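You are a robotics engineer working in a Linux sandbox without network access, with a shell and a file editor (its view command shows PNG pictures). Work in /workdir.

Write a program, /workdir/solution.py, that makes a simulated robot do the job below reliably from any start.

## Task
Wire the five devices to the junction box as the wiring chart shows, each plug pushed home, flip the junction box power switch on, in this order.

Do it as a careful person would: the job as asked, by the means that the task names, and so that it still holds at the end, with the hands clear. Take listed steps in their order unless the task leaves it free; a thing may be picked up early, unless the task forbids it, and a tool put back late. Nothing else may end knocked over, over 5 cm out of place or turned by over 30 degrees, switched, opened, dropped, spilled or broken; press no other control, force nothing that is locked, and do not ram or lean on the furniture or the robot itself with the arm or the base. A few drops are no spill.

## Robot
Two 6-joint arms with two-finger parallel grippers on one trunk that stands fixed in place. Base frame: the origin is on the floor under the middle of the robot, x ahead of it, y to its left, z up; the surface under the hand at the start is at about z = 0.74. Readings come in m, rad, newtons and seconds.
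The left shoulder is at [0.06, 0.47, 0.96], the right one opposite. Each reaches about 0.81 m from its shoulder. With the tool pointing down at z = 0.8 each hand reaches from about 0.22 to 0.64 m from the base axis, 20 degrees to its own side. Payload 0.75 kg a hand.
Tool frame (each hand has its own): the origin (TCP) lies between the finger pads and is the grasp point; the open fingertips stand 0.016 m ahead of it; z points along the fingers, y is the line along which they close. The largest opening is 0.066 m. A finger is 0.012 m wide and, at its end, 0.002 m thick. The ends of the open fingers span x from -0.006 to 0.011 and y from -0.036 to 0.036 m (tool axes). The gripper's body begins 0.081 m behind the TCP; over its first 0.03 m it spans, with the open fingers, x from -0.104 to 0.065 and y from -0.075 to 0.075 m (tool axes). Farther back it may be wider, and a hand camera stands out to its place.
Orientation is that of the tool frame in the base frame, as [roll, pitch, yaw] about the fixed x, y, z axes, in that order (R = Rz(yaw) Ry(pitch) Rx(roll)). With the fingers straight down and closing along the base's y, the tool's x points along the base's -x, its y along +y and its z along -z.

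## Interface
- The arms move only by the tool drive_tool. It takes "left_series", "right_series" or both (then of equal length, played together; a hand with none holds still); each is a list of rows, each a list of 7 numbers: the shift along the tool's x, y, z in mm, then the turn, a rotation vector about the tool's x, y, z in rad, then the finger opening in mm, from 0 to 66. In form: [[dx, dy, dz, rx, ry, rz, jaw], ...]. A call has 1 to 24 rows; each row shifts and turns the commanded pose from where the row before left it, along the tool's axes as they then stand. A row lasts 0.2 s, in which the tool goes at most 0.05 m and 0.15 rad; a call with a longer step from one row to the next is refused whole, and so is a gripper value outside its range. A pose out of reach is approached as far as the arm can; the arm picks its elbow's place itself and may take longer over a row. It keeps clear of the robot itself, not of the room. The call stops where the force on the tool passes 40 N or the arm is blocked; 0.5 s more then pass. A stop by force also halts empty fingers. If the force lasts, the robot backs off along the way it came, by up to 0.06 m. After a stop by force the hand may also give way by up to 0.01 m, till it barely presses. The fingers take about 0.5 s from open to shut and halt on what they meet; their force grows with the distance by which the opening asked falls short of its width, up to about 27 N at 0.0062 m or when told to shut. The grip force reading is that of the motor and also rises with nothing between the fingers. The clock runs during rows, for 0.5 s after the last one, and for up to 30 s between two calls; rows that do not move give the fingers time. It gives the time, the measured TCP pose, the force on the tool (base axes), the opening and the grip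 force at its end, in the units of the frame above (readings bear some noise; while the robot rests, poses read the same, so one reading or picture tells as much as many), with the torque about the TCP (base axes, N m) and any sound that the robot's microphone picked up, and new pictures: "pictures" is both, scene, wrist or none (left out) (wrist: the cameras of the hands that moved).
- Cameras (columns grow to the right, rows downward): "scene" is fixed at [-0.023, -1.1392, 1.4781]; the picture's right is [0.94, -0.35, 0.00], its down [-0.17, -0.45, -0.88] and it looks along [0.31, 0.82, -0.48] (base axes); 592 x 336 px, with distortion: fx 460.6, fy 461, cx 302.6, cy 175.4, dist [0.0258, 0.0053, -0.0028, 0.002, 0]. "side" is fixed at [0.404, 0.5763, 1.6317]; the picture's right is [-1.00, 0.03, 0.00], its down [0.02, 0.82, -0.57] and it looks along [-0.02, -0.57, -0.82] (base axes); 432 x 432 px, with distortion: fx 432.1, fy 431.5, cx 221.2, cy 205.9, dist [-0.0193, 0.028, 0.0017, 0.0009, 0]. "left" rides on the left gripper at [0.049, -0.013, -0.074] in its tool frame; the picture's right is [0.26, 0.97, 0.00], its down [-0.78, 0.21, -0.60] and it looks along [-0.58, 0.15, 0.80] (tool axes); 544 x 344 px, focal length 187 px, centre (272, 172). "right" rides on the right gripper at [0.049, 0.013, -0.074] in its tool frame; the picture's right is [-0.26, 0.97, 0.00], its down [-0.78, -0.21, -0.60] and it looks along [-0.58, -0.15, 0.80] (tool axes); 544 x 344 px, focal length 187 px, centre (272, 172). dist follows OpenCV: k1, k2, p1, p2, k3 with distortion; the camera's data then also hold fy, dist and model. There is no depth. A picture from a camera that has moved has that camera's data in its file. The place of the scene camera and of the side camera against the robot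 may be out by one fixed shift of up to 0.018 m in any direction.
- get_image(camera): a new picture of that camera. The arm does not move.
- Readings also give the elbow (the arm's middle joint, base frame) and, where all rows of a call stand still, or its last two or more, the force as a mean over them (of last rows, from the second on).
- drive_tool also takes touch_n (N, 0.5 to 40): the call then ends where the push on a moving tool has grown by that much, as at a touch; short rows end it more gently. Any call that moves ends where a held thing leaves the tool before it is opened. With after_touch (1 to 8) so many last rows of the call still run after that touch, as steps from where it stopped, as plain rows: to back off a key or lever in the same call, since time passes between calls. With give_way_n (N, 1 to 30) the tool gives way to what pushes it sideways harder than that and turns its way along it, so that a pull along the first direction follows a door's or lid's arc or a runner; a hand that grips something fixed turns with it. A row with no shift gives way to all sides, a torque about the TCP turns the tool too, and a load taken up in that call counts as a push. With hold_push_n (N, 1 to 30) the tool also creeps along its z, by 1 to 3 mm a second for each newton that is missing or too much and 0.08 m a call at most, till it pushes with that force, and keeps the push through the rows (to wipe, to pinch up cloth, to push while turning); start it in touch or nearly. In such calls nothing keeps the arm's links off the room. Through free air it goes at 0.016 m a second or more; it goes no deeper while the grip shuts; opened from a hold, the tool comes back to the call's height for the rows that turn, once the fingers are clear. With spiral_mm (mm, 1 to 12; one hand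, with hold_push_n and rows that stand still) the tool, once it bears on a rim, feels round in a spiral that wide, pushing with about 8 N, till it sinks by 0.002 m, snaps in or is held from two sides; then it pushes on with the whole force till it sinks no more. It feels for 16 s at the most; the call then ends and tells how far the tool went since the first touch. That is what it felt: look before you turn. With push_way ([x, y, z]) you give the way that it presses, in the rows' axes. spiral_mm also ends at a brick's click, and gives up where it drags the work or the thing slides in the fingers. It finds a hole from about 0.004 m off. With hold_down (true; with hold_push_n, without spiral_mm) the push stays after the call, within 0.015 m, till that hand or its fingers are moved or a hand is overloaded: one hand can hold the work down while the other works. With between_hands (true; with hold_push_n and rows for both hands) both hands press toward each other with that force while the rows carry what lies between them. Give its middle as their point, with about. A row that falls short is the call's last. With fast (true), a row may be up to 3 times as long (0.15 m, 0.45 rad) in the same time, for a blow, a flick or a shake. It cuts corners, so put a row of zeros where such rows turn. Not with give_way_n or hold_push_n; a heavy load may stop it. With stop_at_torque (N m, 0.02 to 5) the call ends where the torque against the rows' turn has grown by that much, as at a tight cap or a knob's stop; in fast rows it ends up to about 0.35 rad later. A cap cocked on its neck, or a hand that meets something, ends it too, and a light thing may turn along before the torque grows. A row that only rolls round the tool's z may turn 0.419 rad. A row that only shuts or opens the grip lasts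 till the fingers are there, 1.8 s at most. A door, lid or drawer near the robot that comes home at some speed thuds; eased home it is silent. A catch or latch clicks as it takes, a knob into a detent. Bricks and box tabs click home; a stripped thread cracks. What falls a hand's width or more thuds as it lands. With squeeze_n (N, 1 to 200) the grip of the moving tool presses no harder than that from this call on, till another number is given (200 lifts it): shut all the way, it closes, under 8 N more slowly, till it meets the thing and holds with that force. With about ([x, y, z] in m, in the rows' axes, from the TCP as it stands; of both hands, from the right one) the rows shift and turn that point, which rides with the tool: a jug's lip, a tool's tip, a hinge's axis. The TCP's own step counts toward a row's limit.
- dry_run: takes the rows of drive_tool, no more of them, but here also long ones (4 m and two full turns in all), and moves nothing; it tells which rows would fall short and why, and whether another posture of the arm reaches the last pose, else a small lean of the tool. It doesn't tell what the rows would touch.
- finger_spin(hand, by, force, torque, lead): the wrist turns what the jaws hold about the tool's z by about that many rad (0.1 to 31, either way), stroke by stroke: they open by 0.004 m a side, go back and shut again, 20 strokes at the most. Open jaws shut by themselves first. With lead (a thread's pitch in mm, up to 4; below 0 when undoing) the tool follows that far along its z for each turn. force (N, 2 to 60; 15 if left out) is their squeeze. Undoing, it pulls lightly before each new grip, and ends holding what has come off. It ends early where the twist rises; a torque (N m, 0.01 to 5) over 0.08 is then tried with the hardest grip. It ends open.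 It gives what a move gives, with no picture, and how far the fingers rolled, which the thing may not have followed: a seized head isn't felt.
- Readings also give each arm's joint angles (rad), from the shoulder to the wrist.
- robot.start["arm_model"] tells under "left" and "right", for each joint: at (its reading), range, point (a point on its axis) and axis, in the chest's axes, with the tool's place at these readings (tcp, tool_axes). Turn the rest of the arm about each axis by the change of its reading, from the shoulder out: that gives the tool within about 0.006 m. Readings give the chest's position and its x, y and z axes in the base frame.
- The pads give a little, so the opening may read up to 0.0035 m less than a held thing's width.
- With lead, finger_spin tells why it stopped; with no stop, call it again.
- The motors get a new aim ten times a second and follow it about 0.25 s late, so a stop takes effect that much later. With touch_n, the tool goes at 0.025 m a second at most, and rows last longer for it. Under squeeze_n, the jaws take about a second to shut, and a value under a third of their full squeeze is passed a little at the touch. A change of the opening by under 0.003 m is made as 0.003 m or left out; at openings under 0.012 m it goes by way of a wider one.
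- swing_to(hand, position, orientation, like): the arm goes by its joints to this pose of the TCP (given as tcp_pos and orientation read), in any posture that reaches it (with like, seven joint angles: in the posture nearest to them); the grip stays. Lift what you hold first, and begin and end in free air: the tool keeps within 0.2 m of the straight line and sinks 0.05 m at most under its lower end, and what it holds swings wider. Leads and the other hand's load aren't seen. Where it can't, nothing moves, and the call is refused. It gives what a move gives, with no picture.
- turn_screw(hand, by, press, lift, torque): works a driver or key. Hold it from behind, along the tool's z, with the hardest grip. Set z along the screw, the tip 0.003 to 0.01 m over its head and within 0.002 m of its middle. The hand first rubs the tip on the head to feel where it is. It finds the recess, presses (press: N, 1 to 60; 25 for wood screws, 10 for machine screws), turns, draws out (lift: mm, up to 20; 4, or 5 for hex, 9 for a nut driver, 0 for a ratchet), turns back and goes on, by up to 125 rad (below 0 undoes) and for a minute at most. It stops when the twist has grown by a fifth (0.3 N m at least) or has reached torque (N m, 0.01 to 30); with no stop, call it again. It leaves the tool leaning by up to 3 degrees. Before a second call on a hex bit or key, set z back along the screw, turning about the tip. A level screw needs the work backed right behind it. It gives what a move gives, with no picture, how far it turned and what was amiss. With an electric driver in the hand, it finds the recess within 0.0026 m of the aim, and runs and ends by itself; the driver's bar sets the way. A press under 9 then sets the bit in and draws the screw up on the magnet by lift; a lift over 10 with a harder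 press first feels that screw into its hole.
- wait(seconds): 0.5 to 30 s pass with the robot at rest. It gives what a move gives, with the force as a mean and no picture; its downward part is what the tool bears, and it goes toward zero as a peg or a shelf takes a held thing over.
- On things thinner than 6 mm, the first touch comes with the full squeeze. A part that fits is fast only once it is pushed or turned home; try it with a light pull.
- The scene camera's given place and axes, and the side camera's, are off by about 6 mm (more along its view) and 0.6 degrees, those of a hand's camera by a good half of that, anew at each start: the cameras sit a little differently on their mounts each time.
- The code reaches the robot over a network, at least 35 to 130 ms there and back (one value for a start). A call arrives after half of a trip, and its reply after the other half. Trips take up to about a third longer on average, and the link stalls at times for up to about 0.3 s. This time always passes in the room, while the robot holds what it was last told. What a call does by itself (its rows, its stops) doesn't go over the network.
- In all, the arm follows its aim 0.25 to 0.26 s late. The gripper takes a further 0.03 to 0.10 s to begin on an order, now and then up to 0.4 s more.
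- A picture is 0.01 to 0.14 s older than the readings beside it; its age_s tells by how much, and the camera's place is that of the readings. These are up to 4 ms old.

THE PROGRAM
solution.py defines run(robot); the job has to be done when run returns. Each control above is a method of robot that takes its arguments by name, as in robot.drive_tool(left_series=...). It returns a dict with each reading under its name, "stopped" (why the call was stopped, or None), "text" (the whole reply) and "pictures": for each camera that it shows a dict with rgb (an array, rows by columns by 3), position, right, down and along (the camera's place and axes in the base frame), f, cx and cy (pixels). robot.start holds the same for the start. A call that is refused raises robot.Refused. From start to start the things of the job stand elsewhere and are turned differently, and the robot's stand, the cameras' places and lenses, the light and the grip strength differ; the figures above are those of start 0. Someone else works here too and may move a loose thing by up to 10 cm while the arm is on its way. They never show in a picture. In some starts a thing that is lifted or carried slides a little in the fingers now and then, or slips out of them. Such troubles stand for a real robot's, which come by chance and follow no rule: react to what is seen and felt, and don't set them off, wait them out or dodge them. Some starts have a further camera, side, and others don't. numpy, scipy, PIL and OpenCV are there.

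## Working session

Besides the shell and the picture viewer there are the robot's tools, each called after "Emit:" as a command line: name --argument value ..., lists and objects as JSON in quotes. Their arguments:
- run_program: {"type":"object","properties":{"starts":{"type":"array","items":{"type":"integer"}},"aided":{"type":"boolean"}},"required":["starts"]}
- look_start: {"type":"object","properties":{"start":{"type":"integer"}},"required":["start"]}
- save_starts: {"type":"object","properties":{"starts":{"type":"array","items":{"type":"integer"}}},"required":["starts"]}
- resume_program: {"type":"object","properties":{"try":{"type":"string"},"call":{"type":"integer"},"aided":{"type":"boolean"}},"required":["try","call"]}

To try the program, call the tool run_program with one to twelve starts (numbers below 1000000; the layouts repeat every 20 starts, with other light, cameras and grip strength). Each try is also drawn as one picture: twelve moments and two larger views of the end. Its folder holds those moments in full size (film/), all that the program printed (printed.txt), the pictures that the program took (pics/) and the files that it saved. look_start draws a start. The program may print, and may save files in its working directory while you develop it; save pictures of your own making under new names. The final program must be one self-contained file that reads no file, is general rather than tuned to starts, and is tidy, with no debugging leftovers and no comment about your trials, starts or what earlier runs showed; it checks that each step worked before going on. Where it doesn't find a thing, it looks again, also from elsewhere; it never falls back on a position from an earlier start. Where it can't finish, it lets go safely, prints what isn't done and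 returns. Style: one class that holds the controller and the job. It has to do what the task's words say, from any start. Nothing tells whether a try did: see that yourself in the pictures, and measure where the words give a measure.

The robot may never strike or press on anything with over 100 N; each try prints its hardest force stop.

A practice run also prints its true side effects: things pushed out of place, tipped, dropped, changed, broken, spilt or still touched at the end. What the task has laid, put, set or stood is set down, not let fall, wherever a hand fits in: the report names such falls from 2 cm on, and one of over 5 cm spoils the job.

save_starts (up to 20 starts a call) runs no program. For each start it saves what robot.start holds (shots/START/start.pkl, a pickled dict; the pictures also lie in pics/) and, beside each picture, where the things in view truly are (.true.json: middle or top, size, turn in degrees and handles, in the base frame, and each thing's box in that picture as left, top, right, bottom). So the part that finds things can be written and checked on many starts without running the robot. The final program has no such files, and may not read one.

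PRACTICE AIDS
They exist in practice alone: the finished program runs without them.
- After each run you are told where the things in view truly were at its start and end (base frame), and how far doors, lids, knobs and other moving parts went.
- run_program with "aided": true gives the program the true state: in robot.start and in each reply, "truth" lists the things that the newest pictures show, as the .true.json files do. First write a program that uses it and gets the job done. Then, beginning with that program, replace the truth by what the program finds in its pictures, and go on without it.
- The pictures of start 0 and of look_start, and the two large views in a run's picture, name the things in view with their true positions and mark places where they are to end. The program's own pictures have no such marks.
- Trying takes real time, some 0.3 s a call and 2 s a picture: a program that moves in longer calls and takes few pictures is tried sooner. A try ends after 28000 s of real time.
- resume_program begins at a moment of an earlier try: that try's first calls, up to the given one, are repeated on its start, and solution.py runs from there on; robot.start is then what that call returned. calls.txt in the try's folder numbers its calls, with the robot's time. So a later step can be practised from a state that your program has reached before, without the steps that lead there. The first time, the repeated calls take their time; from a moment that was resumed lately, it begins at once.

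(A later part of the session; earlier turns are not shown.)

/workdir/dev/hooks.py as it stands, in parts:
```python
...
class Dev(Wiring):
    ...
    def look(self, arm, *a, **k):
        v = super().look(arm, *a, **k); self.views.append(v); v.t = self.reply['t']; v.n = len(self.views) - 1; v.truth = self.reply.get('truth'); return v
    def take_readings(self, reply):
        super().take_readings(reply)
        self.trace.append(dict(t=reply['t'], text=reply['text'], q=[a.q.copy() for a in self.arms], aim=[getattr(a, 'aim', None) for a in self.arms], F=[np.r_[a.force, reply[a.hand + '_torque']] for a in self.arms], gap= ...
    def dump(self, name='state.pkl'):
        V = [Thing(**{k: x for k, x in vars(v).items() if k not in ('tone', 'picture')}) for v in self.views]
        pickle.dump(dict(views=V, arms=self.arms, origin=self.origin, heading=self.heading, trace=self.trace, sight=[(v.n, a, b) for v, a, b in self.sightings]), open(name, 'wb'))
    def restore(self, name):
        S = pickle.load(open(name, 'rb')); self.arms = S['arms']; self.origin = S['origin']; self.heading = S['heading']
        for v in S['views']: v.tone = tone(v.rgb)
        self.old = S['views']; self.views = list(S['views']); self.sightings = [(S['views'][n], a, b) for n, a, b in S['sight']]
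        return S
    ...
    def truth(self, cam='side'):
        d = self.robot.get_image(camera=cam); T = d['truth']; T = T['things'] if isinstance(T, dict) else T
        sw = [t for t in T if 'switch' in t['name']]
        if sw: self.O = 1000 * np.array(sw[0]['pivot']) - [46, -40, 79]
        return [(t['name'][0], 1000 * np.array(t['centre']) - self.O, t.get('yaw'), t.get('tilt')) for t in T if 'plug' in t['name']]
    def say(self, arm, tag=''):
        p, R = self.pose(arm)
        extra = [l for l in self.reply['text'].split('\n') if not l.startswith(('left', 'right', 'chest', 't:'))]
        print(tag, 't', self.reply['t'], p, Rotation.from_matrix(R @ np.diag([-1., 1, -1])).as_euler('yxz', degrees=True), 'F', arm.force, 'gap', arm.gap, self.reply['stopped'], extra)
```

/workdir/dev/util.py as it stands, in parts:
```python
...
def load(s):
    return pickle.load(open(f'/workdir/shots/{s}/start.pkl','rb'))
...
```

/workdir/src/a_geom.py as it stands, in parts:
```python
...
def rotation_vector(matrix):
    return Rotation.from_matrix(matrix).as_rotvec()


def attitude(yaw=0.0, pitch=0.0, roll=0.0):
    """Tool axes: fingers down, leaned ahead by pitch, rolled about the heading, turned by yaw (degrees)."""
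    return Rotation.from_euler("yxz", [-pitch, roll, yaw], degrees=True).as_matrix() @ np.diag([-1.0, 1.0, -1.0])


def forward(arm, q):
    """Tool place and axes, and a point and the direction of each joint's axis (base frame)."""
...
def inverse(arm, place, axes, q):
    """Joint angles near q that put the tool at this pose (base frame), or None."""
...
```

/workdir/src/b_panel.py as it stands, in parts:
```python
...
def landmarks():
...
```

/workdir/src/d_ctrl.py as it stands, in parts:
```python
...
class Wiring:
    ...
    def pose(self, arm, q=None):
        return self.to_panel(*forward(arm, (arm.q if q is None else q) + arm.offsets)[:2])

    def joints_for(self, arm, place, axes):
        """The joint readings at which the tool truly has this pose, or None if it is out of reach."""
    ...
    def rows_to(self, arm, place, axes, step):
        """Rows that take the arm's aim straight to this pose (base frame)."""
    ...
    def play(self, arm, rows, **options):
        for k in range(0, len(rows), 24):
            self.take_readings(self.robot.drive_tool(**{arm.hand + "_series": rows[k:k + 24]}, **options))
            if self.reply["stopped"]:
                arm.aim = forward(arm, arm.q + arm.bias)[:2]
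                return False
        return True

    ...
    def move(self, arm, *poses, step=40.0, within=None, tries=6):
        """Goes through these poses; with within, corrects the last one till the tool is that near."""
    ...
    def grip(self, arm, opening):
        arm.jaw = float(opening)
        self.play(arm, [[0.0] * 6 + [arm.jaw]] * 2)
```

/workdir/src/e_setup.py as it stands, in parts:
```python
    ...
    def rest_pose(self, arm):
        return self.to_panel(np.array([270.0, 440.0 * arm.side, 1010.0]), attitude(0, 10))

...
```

```bash
cd /workdir; cat dev/hooks.py dev/mk.sh dev/e4.py dev/e5.py dev/lib.py dev/util.py
```

```text
import pickle, time
np.set_printoptions(precision=2, suppress=True, linewidth=170)
class Dev(Wiring):
    def __init__(self, robot):
        self.views = []; self.trace = []
        super().__init__(robot)
    def look(self, arm, *a, **k):
        v = super().look(arm, *a, **k); self.views.append(v); v.t = self.reply['t']; v.n = len(self.views) - 1; v.truth = self.reply.get('truth'); return v
    def take_readings(self, reply):
        super().take_readings(reply)
        self.trace.append(dict(t=reply['t'], text=reply['text'], q=[a.q.copy() for a in self.arms], aim=[getattr(a, 'aim', None) for a in self.arms], F=[np.r_[a.force, reply[a.hand + '_torque']] for a in self.arms], gap=[a.gap for a in self.arms]))
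    def dump(self, name='state.pkl'):
        V = [Thing(**{k: x for k, x in vars(v).items() if k not in ('tone', 'picture')}) for v in self.views]
        pickle.dump(dict(views=V, arms=self.arms, origin=self.origin, heading=self.heading, trace=self.trace, sight=[(v.n, a, b) for v, a, b in self.sightings]), open(name, 'wb'))
    def restore(self, name):
        S = pickle.load(open(name, 'rb')); self.arms = S['arms']; self.origin = S['origin']; self.heading = S['heading']
        for v in S['views']: v.tone = tone(v.rgb)
        self.old = S['views']; self.views = list(S['views']); self.sightings = [(S['views'][n], a, b) for n, a, b in S['sight']]
        return S
    def report(self):
        e = np.concatenate([np.linalg.norm(project(v, a) - b, axis=1) for v, a, b in self.sightings if len(a)])
        print('marks', [len(a) for _, a, _ in self.sightings], np.percentile(e, [50, 90, 99]), self.origin, np.degrees(self.heading).round(2))
        for a in self.arms: print(' ', a.hand, np.degrees(a.offsets), a.mount[0], a.lens_shift * [1, 1, 1, 1e3, 1e3, 1e3])
    def truth(self, cam='side'):
        d = self.robot.get_image(camera=cam); T = d['truth']; T = T['things'] if isinstance(T, dict) else T
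        sw = [t for t in T if 'switch' in t['name']]
        if sw: self.O = 1000 * np.array(sw[0]['pivot']) - [46, -40, 79]
        return [(t['name'][0], 1000 * np.array(t['centre']) - self.O, t.get('yaw'), t.get('tilt')) for t in T if 'plug' in t['name']]
    def say(self, arm, tag=''):
        p, R = self.pose(arm)
        extra = [l for l in self.reply['text'].split('\n') if not l.startswith(('left', 'right', 'chest', 't:'))]
        print(tag, 't', self.reply['t'], p, Rotation.from_matrix(R @ np.diag([-1., 1, -1])).as_euler('yxz', degrees=True), 'F', arm.force, 'gap', arm.gap, self.reply['stopped'], extra)
#!/bin/bash
cd /workdir; cat src/*.py dev/hooks.py dev/$1.py > solution.py; python3 -m py_compile solution.py
def run(robot):
    w = Dev(robot)
    print(w.find_panel()); w.report(); w.dump('calib.pkl'); print('calibrated at', w.reply['t'])
    T = w.truth()
    for t in T: print(t)
    arm = w.arms[1]
    _, c, yaw, _ = min(T, key=lambda t: np.linalg.norm(t[1] - [-71, -313, 7])); yaw += 90
    d = np.array([np.cos(np.radians(yaw)), np.sin(np.radians(yaw)), 0])
    R = attitude(yaw, 25); p = c - 6.5 * d; p[2] = 18.2
    arm.jaw = 30
    w.move(arm, (p + 80 * Z, R)); w.move(arm, (p + 25 * Z, R), within=1); w.say(arm, 'above'); w.look(arm)
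    w.move(arm, (p, R), within=1, step=10); w.say(arm, 'down'); w.look(arm)
    w.grip(arm, 0); w.say(arm, 'shut'); w.look(arm)
    w.move(arm, (p + 50 * Z, R), step=15); w.say(arm, 'lifted'); w.look(arm); print(w.truth(arm.hand))
    R = attitude(0, 25); y = SOCKETS['pressure switch'][0]
    for gap in (25, 10, 4):
        p = np.array([-30.5 - gap, y, 46 + 11.7])
        w.move(arm, (p, R), step=15, within=0.7); w.say(arm, 'near'); w.look(arm); print(w.truth(arm.hand))
    w.dump()
def run(robot):
    robot.start.setdefault('arm_model', None)
    w = Dev.__new__(Dev); w.robot = robot; w.marks = landmarks(); w.trace = []
    w.restore('/workdir/runs/005_start0/state.pkl'); w.take_readings(robot.start); w.O = np.array([470., -50, 740])
    arm = w.arms[1]
    for k in range(14):
        p, R = arm.aim
        w.play(arm, w.rows_to(arm, p + 3 * X, R, 3) + [[0.] * 6 + [0.]] * 2); w.say(arm, 'push %d' % (3 * k + 3))
        print('    lead', (inverse(arm, *arm.aim, arm.q) - arm.q) * 1000, 'tau', jacobian(*[forward(arm, arm.q)[i] * s for i, s in ((0, .001), (2, .001), (3, 1))]).T @ w.trace[-1]['F'][1],
              [t[1:] for t in w.truth(arm.hand) if t[1][2] > 20])
        if w.reply['stopped']: break
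    w.grip(arm, 26); w.look(arm)
    p, R = w.pose(arm); w.move(arm, (p + [-10, 0, 50], R)); w.look(arm); print([t[1:] for t in w.truth(arm.hand) if t[1][2] > 20])
    w.dump()
from util import *
import glob
exec(''.join(open(f).read() for f in sorted(glob.glob('/workdir/src/*.py')))+open('/workdir/dev/hooks.py').read())
def reload(run,name='state.pkl'):
    r=Thing(start=load(int(run.split('start')[1])%20)); w=Dev(r); w.S=w.restore(f'/workdir/runs/{run}/{name}'); return w
import pickle, json, numpy as np, cv2
from PIL import Image
def load(s):
    return pickle.load(open(f'/workdir/shots/{s}/start.pkl','rb'))
def save(name, img, scale=1):
    if scale!=1: img=cv2.resize(img,None,fx=scale,fy=scale,interpolation=cv2.INTER_CUBIC)
    Image.fromarray(img).save('/workdir/v/'+name+'.png')
def tile(imgs, cols):
    h=max(i.shape[0] for i in imgs); w=max(i.shape[1] for i in imgs)
    rows=(len(imgs)+cols-1)//cols
    out=np.zeros((rows*h,cols*w,3),np.uint8)
    for k,i in enumerate(imgs):
        if i.ndim==2: i=np.dstack([i]*3)
        out[(k//cols)*h:(k//cols)*h+i.shape[0],(k%cols)*w:(k%cols)*w+i.shape[1]]=i
    return out
def runpics(run):
    log=pickle.load(open(f'/workdir/runs/{run}/log.pkl','rb'))
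    out=[]
    for tag,d in log:
        for c,p in d.get('pictures',{}).items():
            p=dict(p); p['cam']=c; p['tag']=tag; p['truth']=d.get('truth'); out.append(p)
    return out
def up(img,s=2): return cv2.resize(img,None,fx=s,fy=s,interpolation=cv2.INTER_CUBIC)
def flip(img): return np.ascontiguousarray(img[::-1,::-1])
def gamma(img,g=0.6): return (255*(img/255.)**g).astype(np.uint8)
```

```bash
cd /workdir; cat runs/006_start0/printed.txt; cat runs/005_start0/printed.txt; ls runs/006_start0; python3 -c "
import json; d=json.load(open('shots/0/pics/000_side.true.json')) if False else None
import glob; print(glob.glob('shots/0/*')+glob.glob('shots/0/*/*'))"
```

```text
push 3 t 69.8 [ -34.37 -206.22   57.34] [-24.86  -0.2   -0.11] F [-0.7  0.3  0. ] gap 12.200000000000001 None []
    lead [ -3.69   7.76  -1.22 -25.72   2.48  20.88] tau [ 0.28  0.04  0.15  0.05 -0.04 -0.02] [(array([ -28., -207.,   45.]), -90.0, 90)]
push 6 t 71.0 [ -32.78 -207.27   55.73] [-24.64  -0.43  -0.21] F [-1.3 -0.3  0.6] gap 12.200000000000001 None []
    lead [ -4.17   5.9   -4.54 -24.32   1.24  17.89] tau [ 0.14 -0.07  0.35  0.06  0.13  0.  ] [(array([ -26., -208.,   43.]), -90.0, 90)]
push 9 t 72.2 [ -30.56 -206.5    55.92] [-24.58  -0.41  -0.28] F [-2.5 -0.8  0.5] gap 12.200000000000001 None []
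    lead [ -6.6    6.81  -4.79 -27.64  -0.45  17.68] tau [0.2  0.17 0.88 0.12 0.3  0.  ] [(array([ -24., -207.,   43.]), -90.0, 90)]
push 12 t 73.3 [ -30.49 -206.21   54.77] [-24.4   -0.51  -0.16] F [-5.2 -0.5  2.3] gap 12.200000000000001 None []
    lead [-11.07   8.18 -12.21 -24.7    1.07  12.15] tau [ 0.83 -0.2   1.36  0.3   0.47  0.03] [(array([ -24., -207.,   42.]), -90.0, 89)]
push 15 t 74.5 [ -30.6  -205.77   53.5 ] [-24.1   -0.64  -0.03] F [-9.3 -2.3  3. ] gap 12.200000000000001 None []
    lead [-15.63   9.05 -18.32 -27.8    0.71  12.54] tau [0.95 0.21 2.98 0.5  1.11 0.05] [(array([ -24., -206.,   41.]), -90.0, 89)]
push 18 t 75.7 [ -30.22 -205.07   51.29] [-23.72  -0.93  -0.11] F [-13.3  -1.5   3.9] gap 12.200000000000001 None []
    lead [-21.25   5.16 -19.57 -29.79  -4.31   8.86] tau [2.09 0.32 3.95 0.77 1.29 0.02] [(array([ -24., -206.,   39.]), -90.0, 89)]
push 21 t 76.9 [ -30.09 -204.21   49.76] [-23.33  -1.07   0.17] F [-15.8  -2.4   4.9] gap 12.200000000000001 None []
    lead [-25.43   4.53 -23.49 -37.71  -4.85  16.69] tau [2.28 0.31 4.76 0.85 1.66 0.02] [(array([ -24., -205.,   37.]), -90.0, 90)]
push 24 t 78.1 [ -29.9  -203.93   48.56] [-23.01  -1.36   0.22] F [-19.1  -3.2   5.4] gap 12.200000000000001 None []
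    lead [-30.28   4.46 -27.33 -39.54  -9.47  15.76] tau [2.62 0.71 6.02 1.12 2.13 0.06] [(array([ -24., -205.,   36.]), -90.0, 90)]
push 27 t 79.3 [ -29.68 -203.31   47.13] [-22.73  -1.48   0.4 ] F [-20.1  -2.7   5.9] gap 12.200000000000001 None []
    lead [-34.47   4.36 -32.53 -41.35  -9.27  16.06] tau [2.99 0.59 6.11 1.2  2.16 0.09] [(array([ -24., -204.,   35.]), -90.0, 90)]
push 30 t 80.5 [ -29.7  -202.96   46.02] [-22.35  -1.67   0.43] F [-24.6  -3.    6.4] gap 12.200000000000001 None []
    lead [-38.75   5.1  -37.09 -46.75 -12.85  18.  ] tau [3.86 1.11 7.67 1.48 2.68 0.03] [(array([ -24., -204.,   33.]), -90.0, 90)]
push 33 t 81.7 [ -29.2  -202.46   43.81] [-21.97  -2.01   0.36] F [-24.9  -4.4   7. ] gap 12.200000000000001 None []
    lead [-43.86   1.1  -38.11 -46.9  -18.63  13.25] tau [3.34 1.14 8.03 1.48 3.04 0.07] [(array([ -24., -204.,   32.]), -90.0, 93)]
push 36 t 82.9 [ -28.05 -202.25   40.89] [-21.58  -2.31   0.48] F [-22.7  -5.3   3. ] gap 12.200000000000001 None []
    lead [-46.41  -5.02 -38.48 -48.27 -20.55  14.54] tau [2.52 2.68 8.46 1.46 3.11 0.12] [(array([ -24., -204.,   30.]), -90.0, 99)]
push 39 t 84.1 [ -26.78 -201.91   38.38] [-21.25  -2.49   0.52] F [-24.2  -5.5  -0.1] gap 12.200000000000001 None []
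    lead [-48.72  -9.89 -39.34 -49.89 -21.49  14.42] tau [2.77 4.37 9.84 1.62 3.47 0.08] [(array([ -24., -204.,   28.]), -90.0, 104)]
push 42 t 85.2 [ -24.47 -202.08   36.74] [-21.02  -2.63   0.65] F [-23.1  -4.2  -0.1] gap 12.200000000000001 None []
    lead [-48.42 -13.09 -39.71 -51.71 -21.42  18.63] tau [3.08 4.04 9.09 1.56 3.1  0.06] [(array([ -24., -204.,   26.]), -90.0, 109)]
[(array([ -24., -204.,   26.]), -85.0, 108)]
True
marks [14, 19, 11, 6, 3, 2, 6, 20, 19, 15, 7, 3, 3, 7] [0.25 0.61 1.69] [467.27 -48.86 738.54] 0.43
  left [-0.72 -0.16  0.44  1.27  1.07 -2.01] [ 48.27 -14.75 -73.94] [ 0.14 -0.01 -0.48 -2.71 -0.75  0.23]
  right [ 2.31  0.24  0.04 -4.89 -0.92  2.62] [ 46.77  19.62 -73.84] [0.19 0.1  0.01 1.74 2.12 0.36]
calibrated at 34.7
('y', array([-89., 416.,   7.]), -67.0, 90)
('y', array([-44., 310.,   7.]), -67.0, 90)
('b', array([-55.,   0.,   8.]), -113.0, 90)
('b', array([ -95., -101.,    8.]), -110.0, 90)
('y', array([ -71., -313.,    7.]), -88.0, 90)
('y', array([ -68., -429.,    7.]), -88.0, 90)
('b', array([-122.,  139.,    8.]), -106.0, 90)
('b', array([-153.,   24.,    9.]), -105.0, 88)
('y', array([-88.,  70.,   7.]), -83.0, 90)
('y', array([-66., -45.,   7.]), -84.0, 90)
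above t 43.2 [ -77.43 -312.8    44.2 ] [-25.14   0.22   1.89] F [ 1.   0.3 -0.2] gap 30.0 None []
down t 47.0 [ -77.24 -312.72   18.96] [-25.28  -0.03   2.13] F [4.6 3.4 5.2] gap 30.4 None []
shut t 48.2 [ -78.64 -311.2    18.7 ] [-24.99   0.08   2.68] F [0.6 2.7 9.1] gap 12.200000000000001 None []
lifted t 49.5 [ -82.57 -317.57   64.47] [-23.93  -0.14   1.85] F [ 0.5  0.1 -0.6] gap 12.200000000000001 None []
[('y', array([-89., 416.,   7.]), -67.0, 90), ('y', array([-44., 310.,   7.]), -67.0, 90), ('b', array([-55.,   0.,   8.]), -113.0, 90), ('b', array([ -95., -101.,    8.]), -110.0, 90), ('y', array([ -77., -319.,   52.]), -88.0, 89), ('y', array([ -68., -430.,    7.]), -88.0, 90), ('b', array([-122.,  139.,    8.]), -106.0, 90), ('b', array([-153.,   24.,    9.]), -105.0, 88), ('y', array([-88.,  70.,   7.]), -83.0, 90), ('y', array([-66., -45.,   7.]), -84.0, 90)]
near t 56.9 [ -56.03 -205.6    58.62] [-24.69  -0.04  -0.01] F [-0.6  0.7 -1.6] gap 12.200000000000001 None []
[('y', array([-89., 416.,   7.]), -67.0, 90), ('y', array([-44., 310.,   7.]), -67.0, 90), ('b', array([-55.,   0.,   8.]), -113.0, 90), ('b', array([ -95., -101.,    8.]), -110.0, 90), ('y', array([ -49., -206.,   46.]), -90.0, 90), ('y', array([ -69., -418.,    7.]), -131.0, 90), ('b', array([-122.,  139.,    8.]), -106.0, 90), ('b', array([-153.,   24.,    9.]), -105.0, 88), ('y', array([-88.,  70.,   7.]), -83.0, 90), ('y', array([-66., -45.,   7.]), -84.0, 90)]
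near t 62.5 [ -40.16 -205.83   57.99] [-25.18   0.02  -0.18] F [-1.   0.1 -0.9] gap 12.200000000000001 None []
[('y', array([-89., 416.,   7.]), -67.0, 90), ('y', array([-44., 310.,   7.]), -67.0, 90), ('b', array([-55.,   0.,   8.]), -113.0, 90), ('b', array([ -95., -101.,    8.]), -110.0, 90), ('y', array([ -33., -206.,   45.]), -90.0, 90), ('y', array([ -69., -417.,    7.]), -133.0, 90), ('b', array([-122.,  139.,    8.]), -106.0, 90), ('b', array([-153.,   24.,    9.]), -105.0, 88), ('y', array([-88.,  70.,   7.]), -83.0, 90), ('y', array([-66., -45.,   7.]), -84.0, 90)]
near t 68.4 [ -34.28 -205.93   58.15] [-24.92  -0.1   -0.18] F [-0.6 -0.5  0.3] gap 12.200000000000001 None []
[('y', array([-89., 416.,   7.]), -67.0, 90), ('y', array([-44., 310.,   7.]), -67.0, 90), ('b', array([-55.,   0.,   8.]), -113.0, 90), ('b', array([ -95., -101.,    8.]), -110.0, 90), ('y', array([ -27., -207.,   45.]), -90.0, 90), ('y', array([ -69., -417.,    7.]), -134.0, 90), ('b', array([-122.,  139.,    8.]), -106.0, 90), ('b', array([-153.,   24.,    9.]), -105.0, 88), ('y', array([-88.,  70.,   7.]), -83.0, 90), ('y', array([-66., -45.,   7.]), -84.0, 90)]
calls.txt
film
film.png
pics
printed.txt
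solution.py
state.pkl
['shots/0/start.pkl', 'shots/0/pics', 'shots/0/pics/000_scene.png', 'shots/0/pics/000_left.json', 'shots/0/pics/000_left.png', 'shots/0/pics/000_side.true.json', 'shots/0/pics/000_scene.json', 'shots/0/pics/000_scene.true.json', 'shots/0/pics/000_right.true.json', 'shots/0/pics/000_right.png', 'shots/0/pics/000_left.true.json', 'shots/0/pics/000_side.json', 'shots/0/pics/000_right.json', 'shots/0/pics/000_side.png']
```

View /workdir/start0/pics/000_side.png

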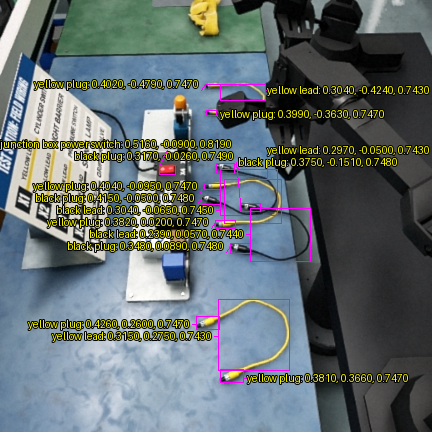

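```bash
cd /workdir; cat > dev/e6.py <<'EOF'
def run(robot):
    robot.start.setdefault('arm_model', None)
    w = Dev.__new__(Dev); w.robot = robot; w.marks = landmarks(); w.trace = []
    w.restore('/workdir/runs/005_start0/state.pkl'); w.take_readings(robot.start); w.O = np.array([470., -50, 740])
    arm = w.arms[1]
    print(arm.q)
    p, R = w.pose(arm)
    way = (R.T @ X).tolist()
    w.play(arm, [[0.] * 7] * 8, hold_push_n=25, push_way=way, spiral_mm=4); w.say(arm, 'spiral')
    print([t[1:] for t in w.truth(arm.hand) if t[1][2] > 20]); w.look(arm)
    w.play(arm, [[0.] * 7] * 16, hold_push_n=30, push_way=way); w.say(arm, 'push')
    print([t[1:] for t in w.truth(arm.hand) if t[1][2] > 20]); w.look(arm)
    w.grip(arm, 26); w.look(arm); w.say(arm, 'open')
    arm.aim = forward(arm, arm.q)[:2]
    p, R = w.pose(arm); w.move(arm, (p + [-10, 0, 50], R)); w.look(arm); print([t[1:] for t in w.truth(arm.hand) if t[1][2] > 20])
    w.dump()
EOF
dev/mk.sh e6; python3 -c "
import pickle,numpy as np
s=pickle.load(open('shots/0/start.pkl','rb'))
import pprint; pprint.pprint(s['arm_model'],width=200); print(s.keys())"
```

```text
{'left': {'at': [1.06378, 0.34627, 0.0, 1.14686, 0.00227, 1.67185, 1.06029],
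          'axis': [[0.0, 0.0, -1.0], [0.8742, 0.4856, 0.0], [0.0, 0.0, 0.0], [0.8742, 0.4856, 0.0], [-0.4842, 0.8715, -0.0776], [0.8743, 0.4855, -0.0023], [0.0134, -0.0193, 0.9997]],
          'point': [[0.06, 0.47, -0.048], [0.06, 0.47, 0.0], [0.06, 0.47, 0.0], [0.1367, 0.332, 0.262], [0.2335, 0.1577, 0.2775], [0.2819, 0.0706, 0.2852], [0.2805, 0.0726, 0.1805]],
          'range': [[-3.05433, 3.05433], [-1.81514, 1.22173], [0.0, 0.0], [0.03491, 3.10669], [-3.05433, 3.05433], [-1.8326, 2.19911], [-3.05433, 3.05433]],
          'slides': [False, False, False, False, False, False, False],
          'tcp': [0.2793, 0.0744, 0.0856],
          'tool_axes': [[-0.9999, 0.0027, 0.0126], [0.003, 0.9998, 0.0192], [-0.0126, 0.0193, -0.9997]]},
 'right': {'at': [1.04196, 0.15533, 0.0, 1.21457, 0.00227, 1.79367, 1.03655],
           'axis': [[0.0, 0.0, 1.0], [-0.8634, 0.5046, 0.0], [0.0, 0.0, 0.0], [-0.8634, 0.5046, 0.0], [0.4944, 0.846, 0.1996], [-0.8636, 0.5042, 0.0023], [-0.013, -0.0178, -0.9998]],
           'point': [[0.06, -0.47, -0.0481], [0.06, -0.47, 0.0], [0.06, -0.47, 0.0], [0.1131, -0.3791, 0.2872], [0.212, -0.2099, 0.3271], [0.2614, -0.1253, 0.3471], [0.2601, -0.1272, 0.2423]],
           'range': [[-3.05433, 3.05433], [-1.81514, 1.22173], [0.0, 0.0], [0.03491, 3.10669], [-3.05433, 3.05433], [-1.8326, 2.19911], [-3.05433, 3.05433]],
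           'slides': [False, False, False, False, False, False, False],
           'tcp': [0.2589, -0.1289, 0.1474],
           'tool_axes': [[-0.9999, -0.005, 0.0123], [-0.0052, 0.9998, -0.0177], [-0.0122, -0.0178, -0.9998]]}}
dict_keys(['stopped', 'text', 't', 'left_tcp_pos', 'left_orientation', 'left_wrist_force', 'left_torque', 'left_finger_gap', 'left_grasp_force', 'left_joint angles', 'left_elbow', 'right_tcp_pos', 'right_orientation', 'right_wrist_force', 'right_torque', 'right_finger_gap', 'right_grasp_force', 'right_joint angles', 'right_elbow', 'chest position', 'chest axes', 'pictures', 'arm_model'])
```

Emit:
resume_program --try "005_start0" --call 81 --aided true

```text
start 0: the program ran to its end; ended at 92 s after 11 calls; force stops 1, the hardest at 56 N; side effects: none; picture: runs/007_start0/film.png
truly, at the start (base frame, m): yellow lead middle [0.315, 0.275, 0.743]; yellow plug middle [0.381, 0.366, 0.747], turned -67.0 degrees; yellow plug middle [0.426, 0.26, 0.747], turned -67.0 degrees; black lead middle [0.304, -0.065, 0.745]; black plug middle [0.415, -0.05, 0.748], turned -113.0 degrees; black plug middle [0.375, -0.151, 0.748], turned -110.0 degrees; yellow lead middle [0.304, -0.424, 0.743]; yellow plug middle [0.399, -0.363, 0.747], turned -88.0 degrees; yellow plug middle [0.402, -0.479, 0.747], turned -88.0 degrees; black lead middle [0.239, 0.057, 0.744]; black plug middle [0.348, 0.089, 0.748], turned -106.0 degrees; black plug middle [0.317, -0.026, 0.749], turned -105.0 degrees; yellow lead middle [0.297, -0.05, 0.743]; yellow plug middle [0.382, 0.02, 0.747], turned -83.0 degrees; yellow plug middle [0.404, -0.095, 0.747], turned -84.0 degrees; junction box power switch middle [0.516, -0.09, 0.819], turned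 to -7.0 degrees (shut -7.0, open 7.0)
truly, at the end (base frame, m): yellow lead middle [0.315, 0.275, 0.743]; yellow plug middle [0.381, 0.366, 0.747], turned -67.0 degrees; yellow plug middle [0.426, 0.26, 0.747], turned -67.0 degrees; black lead middle [0.304, -0.065, 0.745]; black plug middle [0.415, -0.05, 0.748], turned -113.0 degrees; black plug middle [0.375, -0.151, 0.748], turned -110.0 degrees; yellow lead middle [0.34, -0.336, 0.744]; yellow plug middle [0.445, -0.257, 0.766], turned -85.0 degrees; yellow plug middle [0.402, -0.466, 0.747], turned -134.0 degrees; black lead middle [0.239, 0.057, 0.744]; black plug middle [0.348, 0.089, 0.748], turned -106.0 degrees; black plug middle [0.317, -0.026, 0.749], turned -105.0 degrees; yellow lead middle [0.297, -0.05, 0.743]; yellow plug middle [0.382, 0.02, 0.747], turned -83.0 degrees; yellow plug middle [0.404, -0.095, 0.747], turned -84.0 degrees; junction box power switch middle [0.516, -0.09, 0.819], turned to -7.0 degrees (shut -7.0, open 7.0)
truly, parts that move: junction box power switch turns from -7 (shut) to 7 (open) degrees: -7 at the start, -7 to -7 on the way, -7 at the end
[ 0.6   0.4   2.06 -0.6   0.42  1.19]
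spiral t 86.4 [ -29.86 -206.38   54.13] [-23.15  -2.41   0.27] F [-6.7  1.5 -1.3] gap 12.200000000000001 None ['the right tool went since the first touch: [0.0007, -0.0005, 0.0002]']
[(array([ -24., -207.,   42.]), -90.0, 92)]
push t 90.2 [  -9.82 -203.02   43.06] [-19.96  -3.34   0.96] F [-39.2  -7.7   8.8] gap 12.0 None []
[(array([ -23., -205.,   29.]), -90.0, 113)]
open t 91.1 [ -10.18 -206.76   43.17] [-19.79  -4.49   1.02] F [-1.2  2.   0.6] gap 19.900000000000002 stopped in row 1 (right hand): the force on the tool passed its limit at 56 N (the readings are from after the stop); the commanded pose is now the measured one ['stops so far: 1, the hardest at 56 N', 'stopped in row 1 (right hand): the force on the tool passed its limit at 56 N (the readings are from after the stop); the commanded pose is now the measured one']
[(array([ -25., -207.,   26.]), -85.0, 108)]
```

```bash
cd /workdir; sed -n 52,64p runs/005_start0/calls.txt | cut -c1-200; cat runs/007_start0/calls.txt | cut -c1-300 | tail -12
```

```text
52 49.5 s drive_tool
53 49.6 s get_image
54 49.6 s get_image
55 52.0 s drive_tool
56 52.7 s drive_tool
57 53.5 s drive_tool
58 54.2 s drive_tool
59 55.2 s drive_tool
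60 55.9 s drive_tool
61 56.9 s drive_tool
62 56.9 s get_image
63 57.0 s get_image
64 57.9 s drive_tool
81 68.5 s get_image
82 86.4 s drive_tool
83 86.5 s get_image
84 86.5 s get_image
85 90.2 s drive_tool
86 90.3 s get_image
87 90.3 s get_image
88 91.1 s drive_tool
89 91.2 s get_image
90 92.1 s drive_tool
91 92.2 s get_image
92 92.2 s get_image
```

```bash
cd /workdir; cat > dev/e7.py <<'EOF'
def run(robot):
    w = Dev(robot); w.origin = np.array([470., -50, 740])
    rng = np.random.default_rng(0); log = []
    def go(arm, q, still=0, tag=''):
        w.play(arm, w.rows_to(arm, *forward(arm, q)[:2], 40) + [[0.] * 6 + [arm.jaw]] * still)
        log.append((arm.hand, tag, q.copy(), arm.q.copy(), w.trace[-1]['F'][w.arms.index(arm)]))
    for arm in w.arms:
        print('start lead if level', (inverse(arm, forward(arm, arm.q)[0], attitude(), arm.q) - arm.q) * 1000)
        P = np.array([300., 400 * arm.side, 1000]); R = attitude(0, 20)
        r = robot.swing_to(hand=arm.hand, position=(P / 1000).tolist(), orientation=Rotation.from_matrix(R).as_euler('xyz').tolist())
        w.take_readings(r); print(r['text'][-300:]); arm.aim = P, R
        print('swing', w.reply['t'], forward(arm, arm.q)[0] - P, (inverse(arm, P, R, arm.q) - arm.q) * 1000)
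        try: print(robot.dry_run(**{arm.hand + '_series': [[0., 0, 0, 0, 0, 0, 66]]})['text'])
        except Exception as e: print(e)
    for arm in w.arms:
        n = 0
        while n < 12:
            p = np.array([rng.uniform(-220, -20), rng.uniform(-20, 450) * arm.side + 50, rng.uniform(90, 200)])
            q = w.joints_for(arm, p, attitude(rng.uniform(-20, 20), rng.uniform(0, 28)))
            if q is None or q[4] < 0.25: continue
            n += 1
            go(arm, q - 0.03); go(arm, q, 0, 'up'); go(arm, q, 2, 'up2'); go(arm, q + 0.03); go(arm, q, 0, 'down'); go(arm, q, 2, 'down2')
            print(arm.hand, q, *[(l[2] - l[3]) * 1000 for l in log[-5:] if l[1]])
        w.move(arm, w.rest_pose(arm))
    pickle.dump(log, open('log.pkl', 'wb'))
EOF
dev/mk.sh e7
```

```text
(no output)
```

Emit:
run_program --starts '[0]' --aided true

```text
start 0: the program ran to its end; ended at 162 s after 150 calls; force stops 0; side effects: none; picture: runs/008_start0/film.png
truly, at the start (base frame, m): yellow lead middle [0.315, 0.275, 0.743]; yellow plug middle [0.381, 0.366, 0.747], turned -67.0 degrees; yellow plug middle [0.426, 0.26, 0.747], turned -67.0 degrees; black lead middle [0.304, -0.065, 0.745]; black plug middle [0.415, -0.05, 0.748], turned -113.0 degrees; black plug middle [0.375, -0.151, 0.748], turned -110.0 degrees; yellow lead middle [0.304, -0.424, 0.743]; yellow plug middle [0.399, -0.363, 0.747], turned -88.0 degrees; yellow plug middle [0.402, -0.479, 0.747], turned -88.0 degrees; black lead middle [0.239, 0.057, 0.744]; black plug middle [0.348, 0.089, 0.748], turned -106.0 degrees; black plug middle [0.317, -0.026, 0.749], turned -105.0 degrees; yellow lead middle [0.297, -0.05, 0.743]; yellow plug middle [0.382, 0.02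, 0.747], turned -83.0 degrees; yellow plug middle [0.404, -0.095, 0.747], turned -84.0 degrees; junction box power switch middle [0.516, -0.09, 0.819], turned to -7.0 degrees (shut -7.0, open 7.0)
truly, at the end (base frame, m): yellow lead middle [0.315, 0.275, 0.743]; yellow plug middle [0.381, 0.366, 0.747], turned -67.0 degrees; yellow plug middle [0.426, 0.26, 0.747], turned -67.0 degrees; black lead middle [0.304, -0.065, 0.745]; black plug middle [0.415, -0.05, 0.748], turned -113.0 degrees; black plug middle [0.375, -0.151, 0.748], turned -110.0 degrees; yellow lead middle [0.304, -0.424, 0.743]; yellow plug middle [0.399, -0.363, 0.747], turned -88.0 degrees; yellow plug middle [0.402, -0.479, 0.747], turned -88.0 degrees; black lead middle [0.239, 0.057, 0.744]; black plug middle [0.348, 0.089, 0.748], turned -106.0 degrees; black plug middle [0.317, -0.026, 0.749], turned -105.0 degrees; yellow lead middle [0.297, -0.05, 0.743]; yellow plug middle [0.382, 0.02, 0.747], turned -83.0 degrees; yellow plug middle [0.404, -0.095, 0.747], turned -84.0 degrees; junction box power switch middle [0.516, -0.09, 0.819], turned to -7.0 degrees (shut -7.0, open 7.0)
truly, parts that move: junction box power switch turns from -7 (shut) to 7 (open) degrees: -7 at the start, -7 to -7 on the way, -7 at the end
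[ 1.13 -3.03 -5.62  2.81  3.95  2.94] [ 1.27 -3.15 -9.07  1.68  5.62  3.31] [-10.83 -33.11 -13.63  -8.1   -8.2  -11.38] [-10.43 -31.79 -12.46  -4.34  -6.17 -11.02]
right [ 0.9   0.56  1.17 -0.04  1.38  1.  ] [ -5.67 -14.82  11.69  -1.69  -8.35  -3.88] [ -5.52 -18.06  12.6   -1.3  -14.07  -3.85] [ -7.76 -30.09 -23.73  -5.3   -0.48  -8.64] [ -5.74 -27.9  -23.34  -6.57   0.94  -6.32]
right [ 0.14 -0.06  2.32  0.07  0.64 -0.22] [-2.58 -4.73  3.95  5.22  0.18 -1.57] [-4.11 -5.01  1.65  4.57 -1.41 -4.38] [-15.16 -17.79 -14.44   2.15  -6.32 -15.11] [-13.26 -16.75 -13.82   1.94  -6.   -11.18]
right [ 0.67 -0.11  2.13 -0.1   0.91  0.41] [ -5.5   -4.5   -5.99   6.94   3.01 -13.22] [ -5.47  -4.41  -8.79   3.92   2.47 -11.53] [ -3.82 -18.36 -28.29  -9.62   3.1   -3.92] [ -2.82 -17.81 -22.35  -0.82   1.13  -3.02]
right [ 0.69  0.25  1.85 -0.12  0.87  0.56] [-3.05 -6.09  6.12  5.1  -9.17 -6.19] [-3.6  -6.12  4.53  4.2  -9.42 -7.28] [  1.87 -22.54 -24.8   -8.22  -0.54   6.28] [  2.44 -19.13 -24.84  -5.     5.07   6.88]
right [ 0.57 -0.01  2.07 -0.35  0.87  1.04] [ 10.03 -11.64   9.28  -2.51   0.01  14.4 ] [  8.99 -11.15   7.29  -3.41  -0.79  13.62] [-13.63 -32.01  -6.84  -2.    -8.93 -16.27] [-11.09 -29.68  -6.59  -1.41  -6.8  -11.76]
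right [ 0.92  0.56  1.22 -0.27  1.05  0.74] [ -0.71 -10.19  -3.42   3.1    4.33  -2.28] [ -1.21 -12.32  -8.8   -0.23   1.51  -4.61] [ -3.18 -39.5  -24.14  -2.98   5.16  -5.88] [ -2.05 -40.55 -16.43  -2.81   1.91  -3.46]
right [ 0.96  0.4   1.5  -0.09  1.14  0.7 ] [-0.37 -8.67  1.24 -0.11  2.44  4.96] [-0.78 -9.23  0.55  0.38  0.76  3.26] [ -4.81 -35.28 -15.3   -2.94  -4.89  -7.91] [ -5.23 -33.23 -15.41  -0.4   -0.99  -9.42]
right [ 0.92  0.17  1.83 -0.39  1.05  1.42] [ 4.82 -6.24  0.13 -2.64  3.61  4.94] [ 4.6  -5.82 -4.28 -2.44  4.41  1.46] [ -3.04 -32.12 -14.23  -8.78  -1.11  -3.61] [ -2.8  -30.17 -14.09  -7.28  -0.69  -3.54]
right [ 1.12  0.81  0.85 -0.37  1.44  1.49] [-3.43 -2.14 -7.2   2.86 -1.24  2.66] [-3.7  -1.88 -9.55  1.03 -0.54  1.91] [-10.94 -36.55 -30.5   -6.72  -1.5  -13.81] [-10.72 -34.55 -31.68  -3.06   1.35 -15.92]
right [ 0.18  0.08  2.3   0.    0.73 -0.06] [ 7.3   0.63 -3.51  5.31 -1.47  7.65] [ 6.14 -0.25 -4.6   5.84 -3.49  4.12] [ -6.17 -10.87 -16.31  -6.38 -12.67  -8.15] [ -4.31 -10.29 -15.14  -6.49 -12.45  -4.2 ]
right [ 0.89  0.12  1.86 -0.11  1.09  0.89] [ 6.27 -0.45 -1.06  0.71 -6.2   9.88] [ 6.21 -1.44 -2.47 -0.17 -5.87 10.01] [ -3.63 -29.51  -9.04  -2.02 -12.14  -5.53] [ -2.95 -27.99  -8.24  -2.64 -10.51  -1.43]
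```

```bash
cd /workdir; cut -c1-260 runs/008_start0/printed.txt | head -50
```

```text
start lead if level [  0.4  -18.16  27.43  -0.91 -32.22   4.01]
5, 1.0, 0.7]
right_torque: [0.02, 0.02, 0.02]
right_finger_gap: 0.0659
right_grasp_force: 0.0
right_joint angles: [1.042, 0.155, 0.0, 1.215, 0.002, 1.792, 1.037]
right_elbow: [0.113, -0.3792, 1.247]
chest position: [-0.0001, -0.0, 0.96]
chest axes: [[1.0, 0.0, 0.0], [0.0, 1.0, 0.0], [0.0, 0.0, 1.0]]
swing 2.2 [-0.9 -1.9 -3. ] [-7.68 -9.51 -1.42 -1.25 -1.66 -6.51]
every row is in reach
start lead if level [  1.12 -16.23  21.76  -2.27 -27.29   6.33]
1.2, 0.4]
right_torque: [0.0, 0.05, -0.03]
right_finger_gap: 0.0659
right_grasp_force: 0.0
right_joint angles: [0.386, -0.546, 0.0, 2.321, -0.136, 1.063, 0.433]
right_elbow: [-0.037, -0.5099, 1.247]
chest position: [-0.0001, -0.0, 0.96]
chest axes: [[1.0, 0.0, 0.0], [0.0, 1.0, 0.0], [0.0, 0.0, 1.0]]
swing 4.2 [-0.6  1.4 -2.8] [  2.44 -12.66   2.84 -12.83  -5.79   6.78]
every row is in reach
left [ 0.94  0.44  1.8  -0.4   0.6   0.9 ] [ 4.58 -8.74  0.75  2.41  1.75  3.32] [  4.41 -11.74   1.     2.33  -1.02  -1.04] [ -0.96 -31.8  -14.73  -6.27  -5.6   -2.51] [ -0.72 -29.62 -15.03  -3.14   0.99  -4.62]
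left [ 0.63  0.13  2.   -0.44  0.69  0.96] [ 9.76 -3.68 -8.59  8.07  8.08  1.74] [ 9.95 -4.55 -9.86  6.55  8.92  2.53] [ -1.56 -21.46 -33.07   0.4    3.18 -10.55] [ -0.82 -20.38 -31.24  -0.95   2.2   -8.06]
left [ 1.02  0.76  0.9  -0.24  1.21  0.75] [ 4.68 -7.73 -1.79  1.9   3.48  2.52] [ 4.04 -6.81 -5.5   3.9   4.68  0.59] [ -4.5  -42.85 -11.45  -4.32  -7.18 -10.17] [ -4.32 -42.1  -11.23  -2.98  -6.63 -10.32]
left [ 0.4  -0.33  2.54 -0.08  0.74  0.31] [ 5.43 -4.7   9.05  1.44 -2.16  9.14] [ 2.75 -8.46  8.92  3.41 -3.89  3.89] [ -4.67 -21.25  -5.65  -7.81  -8.39  -0.36] [ -2.93 -21.32  -3.34  -8.89  -8.32   2.25]
left [ 1.27  0.44  1.52 -0.32  1.15  1.5 ] [ 4.79 -7.68 -2.59  2.86 10.29  2.47] [  4.35 -10.57  -3.53   1.67   8.36   0.49] [ -4.61 -39.55 -15.64  -2.13   0.34 -10.4 ] [ -3.95 -38.78 -15.4   -2.42   1.28 -10.31]
left [ 0.14 -0.4   2.43 -0.12  0.81  0.34] [13.63 -6.88 -1.91  1.98  7.59 11.74] [13.61 -7.93 -4.13  1.42  7.9  10.9 ] [  4.61 -16.44 -18.01  -8.77  -3.78   8.65] [  7.41 -15.43 -13.8  -10.32  -3.42  11.82]
left [ 0.85  0.41  1.77 -0.29  0.84  1.18] [ 0.78 -2.04 -5.01  5.5   0.68 -5.39] [ 0.6  -3.16 -6.36  4.67  0.41 -5.52] [ -0.41 -29.34 -23.09 -10.73  -0.2    3.34] [ -1.15 -29.52 -21.02  -8.61  -1.64   0.53]
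left [ 0.89  0.07  1.96 -0.19  1.06  1.28] [ 8.54 -7.1   5.1  -3.93  0.64  9.44] [ 6.67 -6.86  3.28 -2.44 -1.62  8.6 ] [  2.18 -27.35 -15.55  -5.08  -3.2   -1.39] [  2.18 -26.78 -12.55  -5.32  -3.39   0.24]
left [ 0.9   0.35  1.68 -0.16  0.99  0.86] [ 10.14 -11.31   5.71  -2.39   1.74  12.92] [  9.17 -12.76   3.84  -1.85   1.77   9.28] [  2.71 -31.85 -13.65  -8.01  -4.61   4.12] [  3.12 -30.07 -13.21  -8.92  -4.59   5.27]
left [ 0.89  0.47  1.51 -0.3   0.85  0.76] [ 3.95 -5.08  2.71 -1.44 -5.76  7.92] [ 3.72 -5.14 -0.27 -1.42 -5.06  7.04] [  0.11 -34.17 -26.2   -9.44   2.55  -1.36] [  1.11 -34.07 -21.64 -10.71   0.9    0.43]
left [ 0.86  0.49  1.32 -0.09  1.19  0.58] [  0.29 -13.12   3.76   1.63  -0.13   1.27] [ -0.42 -13.44   1.64   3.03   0.31  -0.16] [ -5.18 -41.55 -17.07  -1.03  -1.28 -10.56] [ -4.38 -41.76 -12.81  -0.72  -0.73  -8.65]
left [ 0.91  0.08  1.96 -0.02  1.08  0.73] [ 5.2  -8.03 11.77  2.72 -9.13  6.53] [  6.08  -9.8   10.04   2.3  -10.6    7.57] [ -5.09 -21.52 -13.85  -2.4  -11.57  -3.44] [ -5.51 -20.79 -11.75   0.64 -11.41  -3.35]
right [ 1.02  0.53  1.56 -0.14  0.97  1.04] [ 1.13 -3.03 -5.62  2.81  3.95  2.94] [ 1.27 -3.15 -9.07  1.68  5.62  3.31] [-10.83 -33.11 -13.63  -8.1   -8.2  -11.38] [-10.43 -31.79 -12.46  -4.34  -6.17 -11.02]
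right [ 0.9   0.56  1.17 -0.04  1.38  1.  ] [ -5.67 -14.82  11.69  -1.69  -8.35  -3.88] [ -5.52 -18.06  12.6   -1.3  -14.07  -3.85] [ -7.76 -30.09 -23.73  -5.3   -0.48  -8.64] [ -5.74 -27.9  -23.34  -6.57   0.94  -6.32]
right [ 0.14 -0.06  2.32  0.07  0.64 -0.22] [-2.58 -4.73  3.95  5.22  0.18 -1.57] [-4.11 -5.01  1.65  4.57 -1.41 -4.38] [-15.16 -17.79 -14.44   2.15  -6.32 -15.11] [-13.26 -16.75 -13.82   1.94  -6.   -11.18]
right [ 0.67 -0.11  2.13 -0.1   0.91  0.41] [ -5.5   -4.5   -5.99   6.94   3.01 -13.22] [ -5.47  -4.41  -8.79   3.92   2.47 -11.53] [ -3.82 -18.36 -28.29  -9.62   3.1   -3.92] [ -2.82 -17.81 -22.35  -0.82   1.13  -3.02]
right [ 0.69  0.25  1.85 -0.12  0.87  0.56] [-3.05 -6.09  6.12  5.1  -9.17 -6.19] [-3.6  -6.12  4.53  4.2  -9.42 -7.28] [  1.87 -22.54 -24.8   -8.22  -0.54   6.28] [  2.44 -19.13 -24.84  -5.     5.07   6.88]
right [ 0.57 -0.01  2.07 -0.35  0.87  1.04] [ 10.03 -11.64   9.28  -2.51   0.01  14.4 ] [  8.99 -11.15   7.29  -3.41  -0.79  13.62] [-13.63 -32.01  -6.84  -2.    -8.93 -16.27] [-11.09 -29.68  -6.59  -1.41  -6.8  -11.76]
right [ 0.92  0.56  1.22 -0.27  1.05  0.74] [ -0.71 -10.19  -3.42   3.1    4.33  -2.28] [ -1.21 -12.32  -8.8   -0.23   1.51  -4.61] [ -3.18 -39.5  -24.14  -2.98   5.16  -5.88] [ -2.05 -40.55 -16.43  -2.81   1.91  -3.46]
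right [ 0.96  0.4   1.5  -0.09  1.14  0.7 ] [-0.37 -8.67  1.24 -0.11  2.44  4.96] [-0.78 -9.23  0.55  0.38  0.76  3.26] [ -4.81 -35.28 -15.3   -2.94  -4.89  -7.91] [ -5.23 -33.23 -15.41  -0.4   -0.99  -9.42]
right [ 0.92  0.17  1.83 -0.39  1.05  1.42] [ 4.82 -6.24  0.13 -2.64  3.61  4.94] [ 4.6  -5.82 -4.28 -2.44  4.41  1.46] [ -3.04 -32.12 -14.23  -8.78  -1.11  -3.61] [ -2.8  -30.17 -14.09  -7.28  -0.69  -3.54]
right [ 1.12  0.81  0.85 -0.37  1.44  1.49] [-3.43 -2.14 -7.2   2.86 -1.24  2.66] [-3.7  -1.88 -9.55  1.03 -0.54  1.91] [-10.94 -36.55 -30.5   -6.72  -1.5  -13.81] [-10.72 -34.55 -31.68  -3.06   1.35 -15.92]
right [ 0.18  0.08  2.3   0.    0.73 -0.06] [ 7.3   0.63 -3.51  5.31 -1.47  7.65] [ 6.14 -0.25 -4.6   5.84 -3.49  4.12] [ -6.17 -10.87 -16.31  -6.38 -12.67  -8.15] [ -4.31 -10.29 -15.14  -6.49 -12.45  -4.2 ]
right [ 0.89  0.12  1.86 -0.11  1.09  0.89] [ 6.27 -0.45 -1.06  0.71 -6.2   9.88] [ 6.21 -1.44 -2.47 -0.17 -5.87 10.01] [ -3.63 -29.51  -9.04  -2.02 -12.14  -5.53] [ -2.95 -27.99  -8.24  -2.64 -10.51  -1.43]
```

```bash
cd /workdir/dev; cat > fr2.py <<'EOF'
from lib import *
log=pickle.load(open('/workdir/runs/008_start0/log.pkl','rb'))
w=Dev(Thing(start=load(0)))
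for arm in w.arms:
  for tag in ('up','up2','down','down2'):
    L=[l for l in log if l[0]==arm.hand and l[1]==tag]
    # model: lead = c + g*gravity-like + J^-1 [n;0]
    E=[]
    for l in L:
        p,R,pts,ax=forward(arm,l[2]); p2,R2,_,_=forward(arm,l[3])
        E.append(np.r_[p2-p,1000*rotation_vector(R2@R.T)])
    E=np.array(E); print(arm.hand,tag,E.mean(0),E.std(0))
    if tag in('up2','down2'): print(E)
EOF
python3 fr2.py
```

```text
left up [ 1.88  1.59 -2.61  5.38  1.84 -0.55] [1.19 1.44 1.97 2.65 2.22 1.84]
left up2 [ 1.32  1.98 -3.61  7.59  3.95  0.5 ] [1.17 1.34 2.03 2.24 1.76 2.03]
[[ 1.11  2.6  -5.31 10.28  5.34  4.23]
 [ 0.65  4.88 -4.34  7.63  3.18  0.92]
 [ 2.23  2.21 -5.61  8.78  0.81  2.01]
 [ 2.27  0.31  0.34  4.81  1.9  -2.83]
 [ 1.94  0.89 -5.87  6.19  1.37  0.79]
 [ 0.26  3.71 -2.99  4.77  4.53  1.8 ]
 [-0.99  2.51 -2.96  7.94  3.    3.14]
 [ 1.75  1.06 -1.64  4.11  5.32 -0.46]
 [ 3.29  2.02 -4.67  6.18  5.72  0.61]
 [ 0.54  2.44 -3.15 10.14  6.25 -0.82]
 [ 0.28  0.2  -6.31 10.59  5.28 -1.04]
 [ 2.54  0.94 -0.8   9.65  4.69 -2.35]]
left down [ -6.73   5.11 -18.85  32.54  35.57   4.24] [ 1.74  2.54  6.82 14.04  6.69  2.61]
left down2 [ -6.     4.75 -17.92  30.61  33.21   3.81] [ 1.73  2.34  6.85 13.76  6.62  2.68]
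[[ -6.19   7.3  -18.51  32.25  28.32   5.29]
 [ -9.75   6.38 -18.24  24.8   40.66   6.24]
 [ -5.57   3.31 -29.51  46.27  34.52   7.33]
 [ -4.83   0.11  -6.36   7.2   32.88   0.72]
 [ -4.26   5.99 -22.57  46.93  17.44   6.52]
 [ -5.64   1.31  -8.89  -0.97  34.03   1.12]
 [ -9.19   7.91 -18.86  34.85  39.45   3.85]
 [ -3.85   4.66 -13.24  30.43  30.28   4.91]
 [ -4.81   6.02 -17.67  33.46  35.79   2.62]
 [ -6.65   6.64 -25.45  36.54  42.16   4.98]
 [ -5.42   2.7  -25.31  40.36  36.75   4.45]
 [ -5.86   4.64 -10.4   35.16  26.27  -2.27]]
right up [-0.01 -0.64 -2.54 -6.27  3.49  2.08] [1.53 1.54 1.75 2.53 2.   2.84]
right up2 [-0.85 -0.99 -3.54 -7.92  6.74  1.03] [1.55 1.46 2.4  3.6  3.02 3.02]
[[ -0.61  -2.5   -3.88  -6.69   2.59   3.56]
 [ -2.5    1.77  -5.53 -14.43  12.96   0.86]
 [ -0.22   0.76  -1.24  -3.13   4.54   2.85]
 [ -2.65  -0.5   -4.06  -6.97   7.02  -3.83]
 [ -0.95   0.19  -1.52  -8.81   6.02  -2.42]
 [  2.7   -1.66  -2.03  -4.58   6.71   1.95]
 [ -1.94  -1.28  -9.99 -13.7   12.66  -2.7 ]
 [ -0.3    0.12  -4.21  -7.08   4.16   4.2 ]
 [  0.41  -1.61  -3.71  -3.48   6.14  -2.75]
 [ -2.57  -0.97  -3.91 -11.84   4.52   5.39]
 [ -2.15  -3.02  -1.07  -5.53   7.49   2.21]
 [  0.54  -3.16  -1.37  -8.81   6.11   3.09]]
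right down [ -8.11  -2.75 -18.12 -30.35  36.89  -3.29] [ 2.02  2.9   6.92 15.41  2.86  2.41]
right down2 [ -7.11  -2.68 -17.01 -28.73  32.89  -1.76] [ 1.96  2.57  6.7  14.32  3.22  2.59]
[[ -9.71  -5.3  -18.58 -39.96  28.74  -3.51]
 [ -7.5   -2.73 -21.13 -35.33  36.04  -1.78]
 [ -8.62   2.76  -9.34  -4.34  36.79   3.93]
 [ -6.65  -3.9  -12.76 -23.11  31.2   -0.41]
 [ -7.15  -6.11 -15.12 -22.37  32.82   2.22]
 [ -5.5    1.14 -13.13 -19.49  34.58  -2.69]
 [ -4.54  -3.18 -28.59 -40.8   36.09  -1.32]
 [ -5.8   -3.88 -20.31 -39.5   28.81  -4.35]
 [ -5.29  -3.21 -16.61 -30.74  31.84  -3.97]
 [ -9.58  -4.67 -29.11 -51.97  28.72  -4.05]
 [-10.35   0.28  -6.17  -2.38  38.09  -4.6 ]
 [ -4.66  -3.36 -13.27 -34.82  30.97  -0.55]]
```

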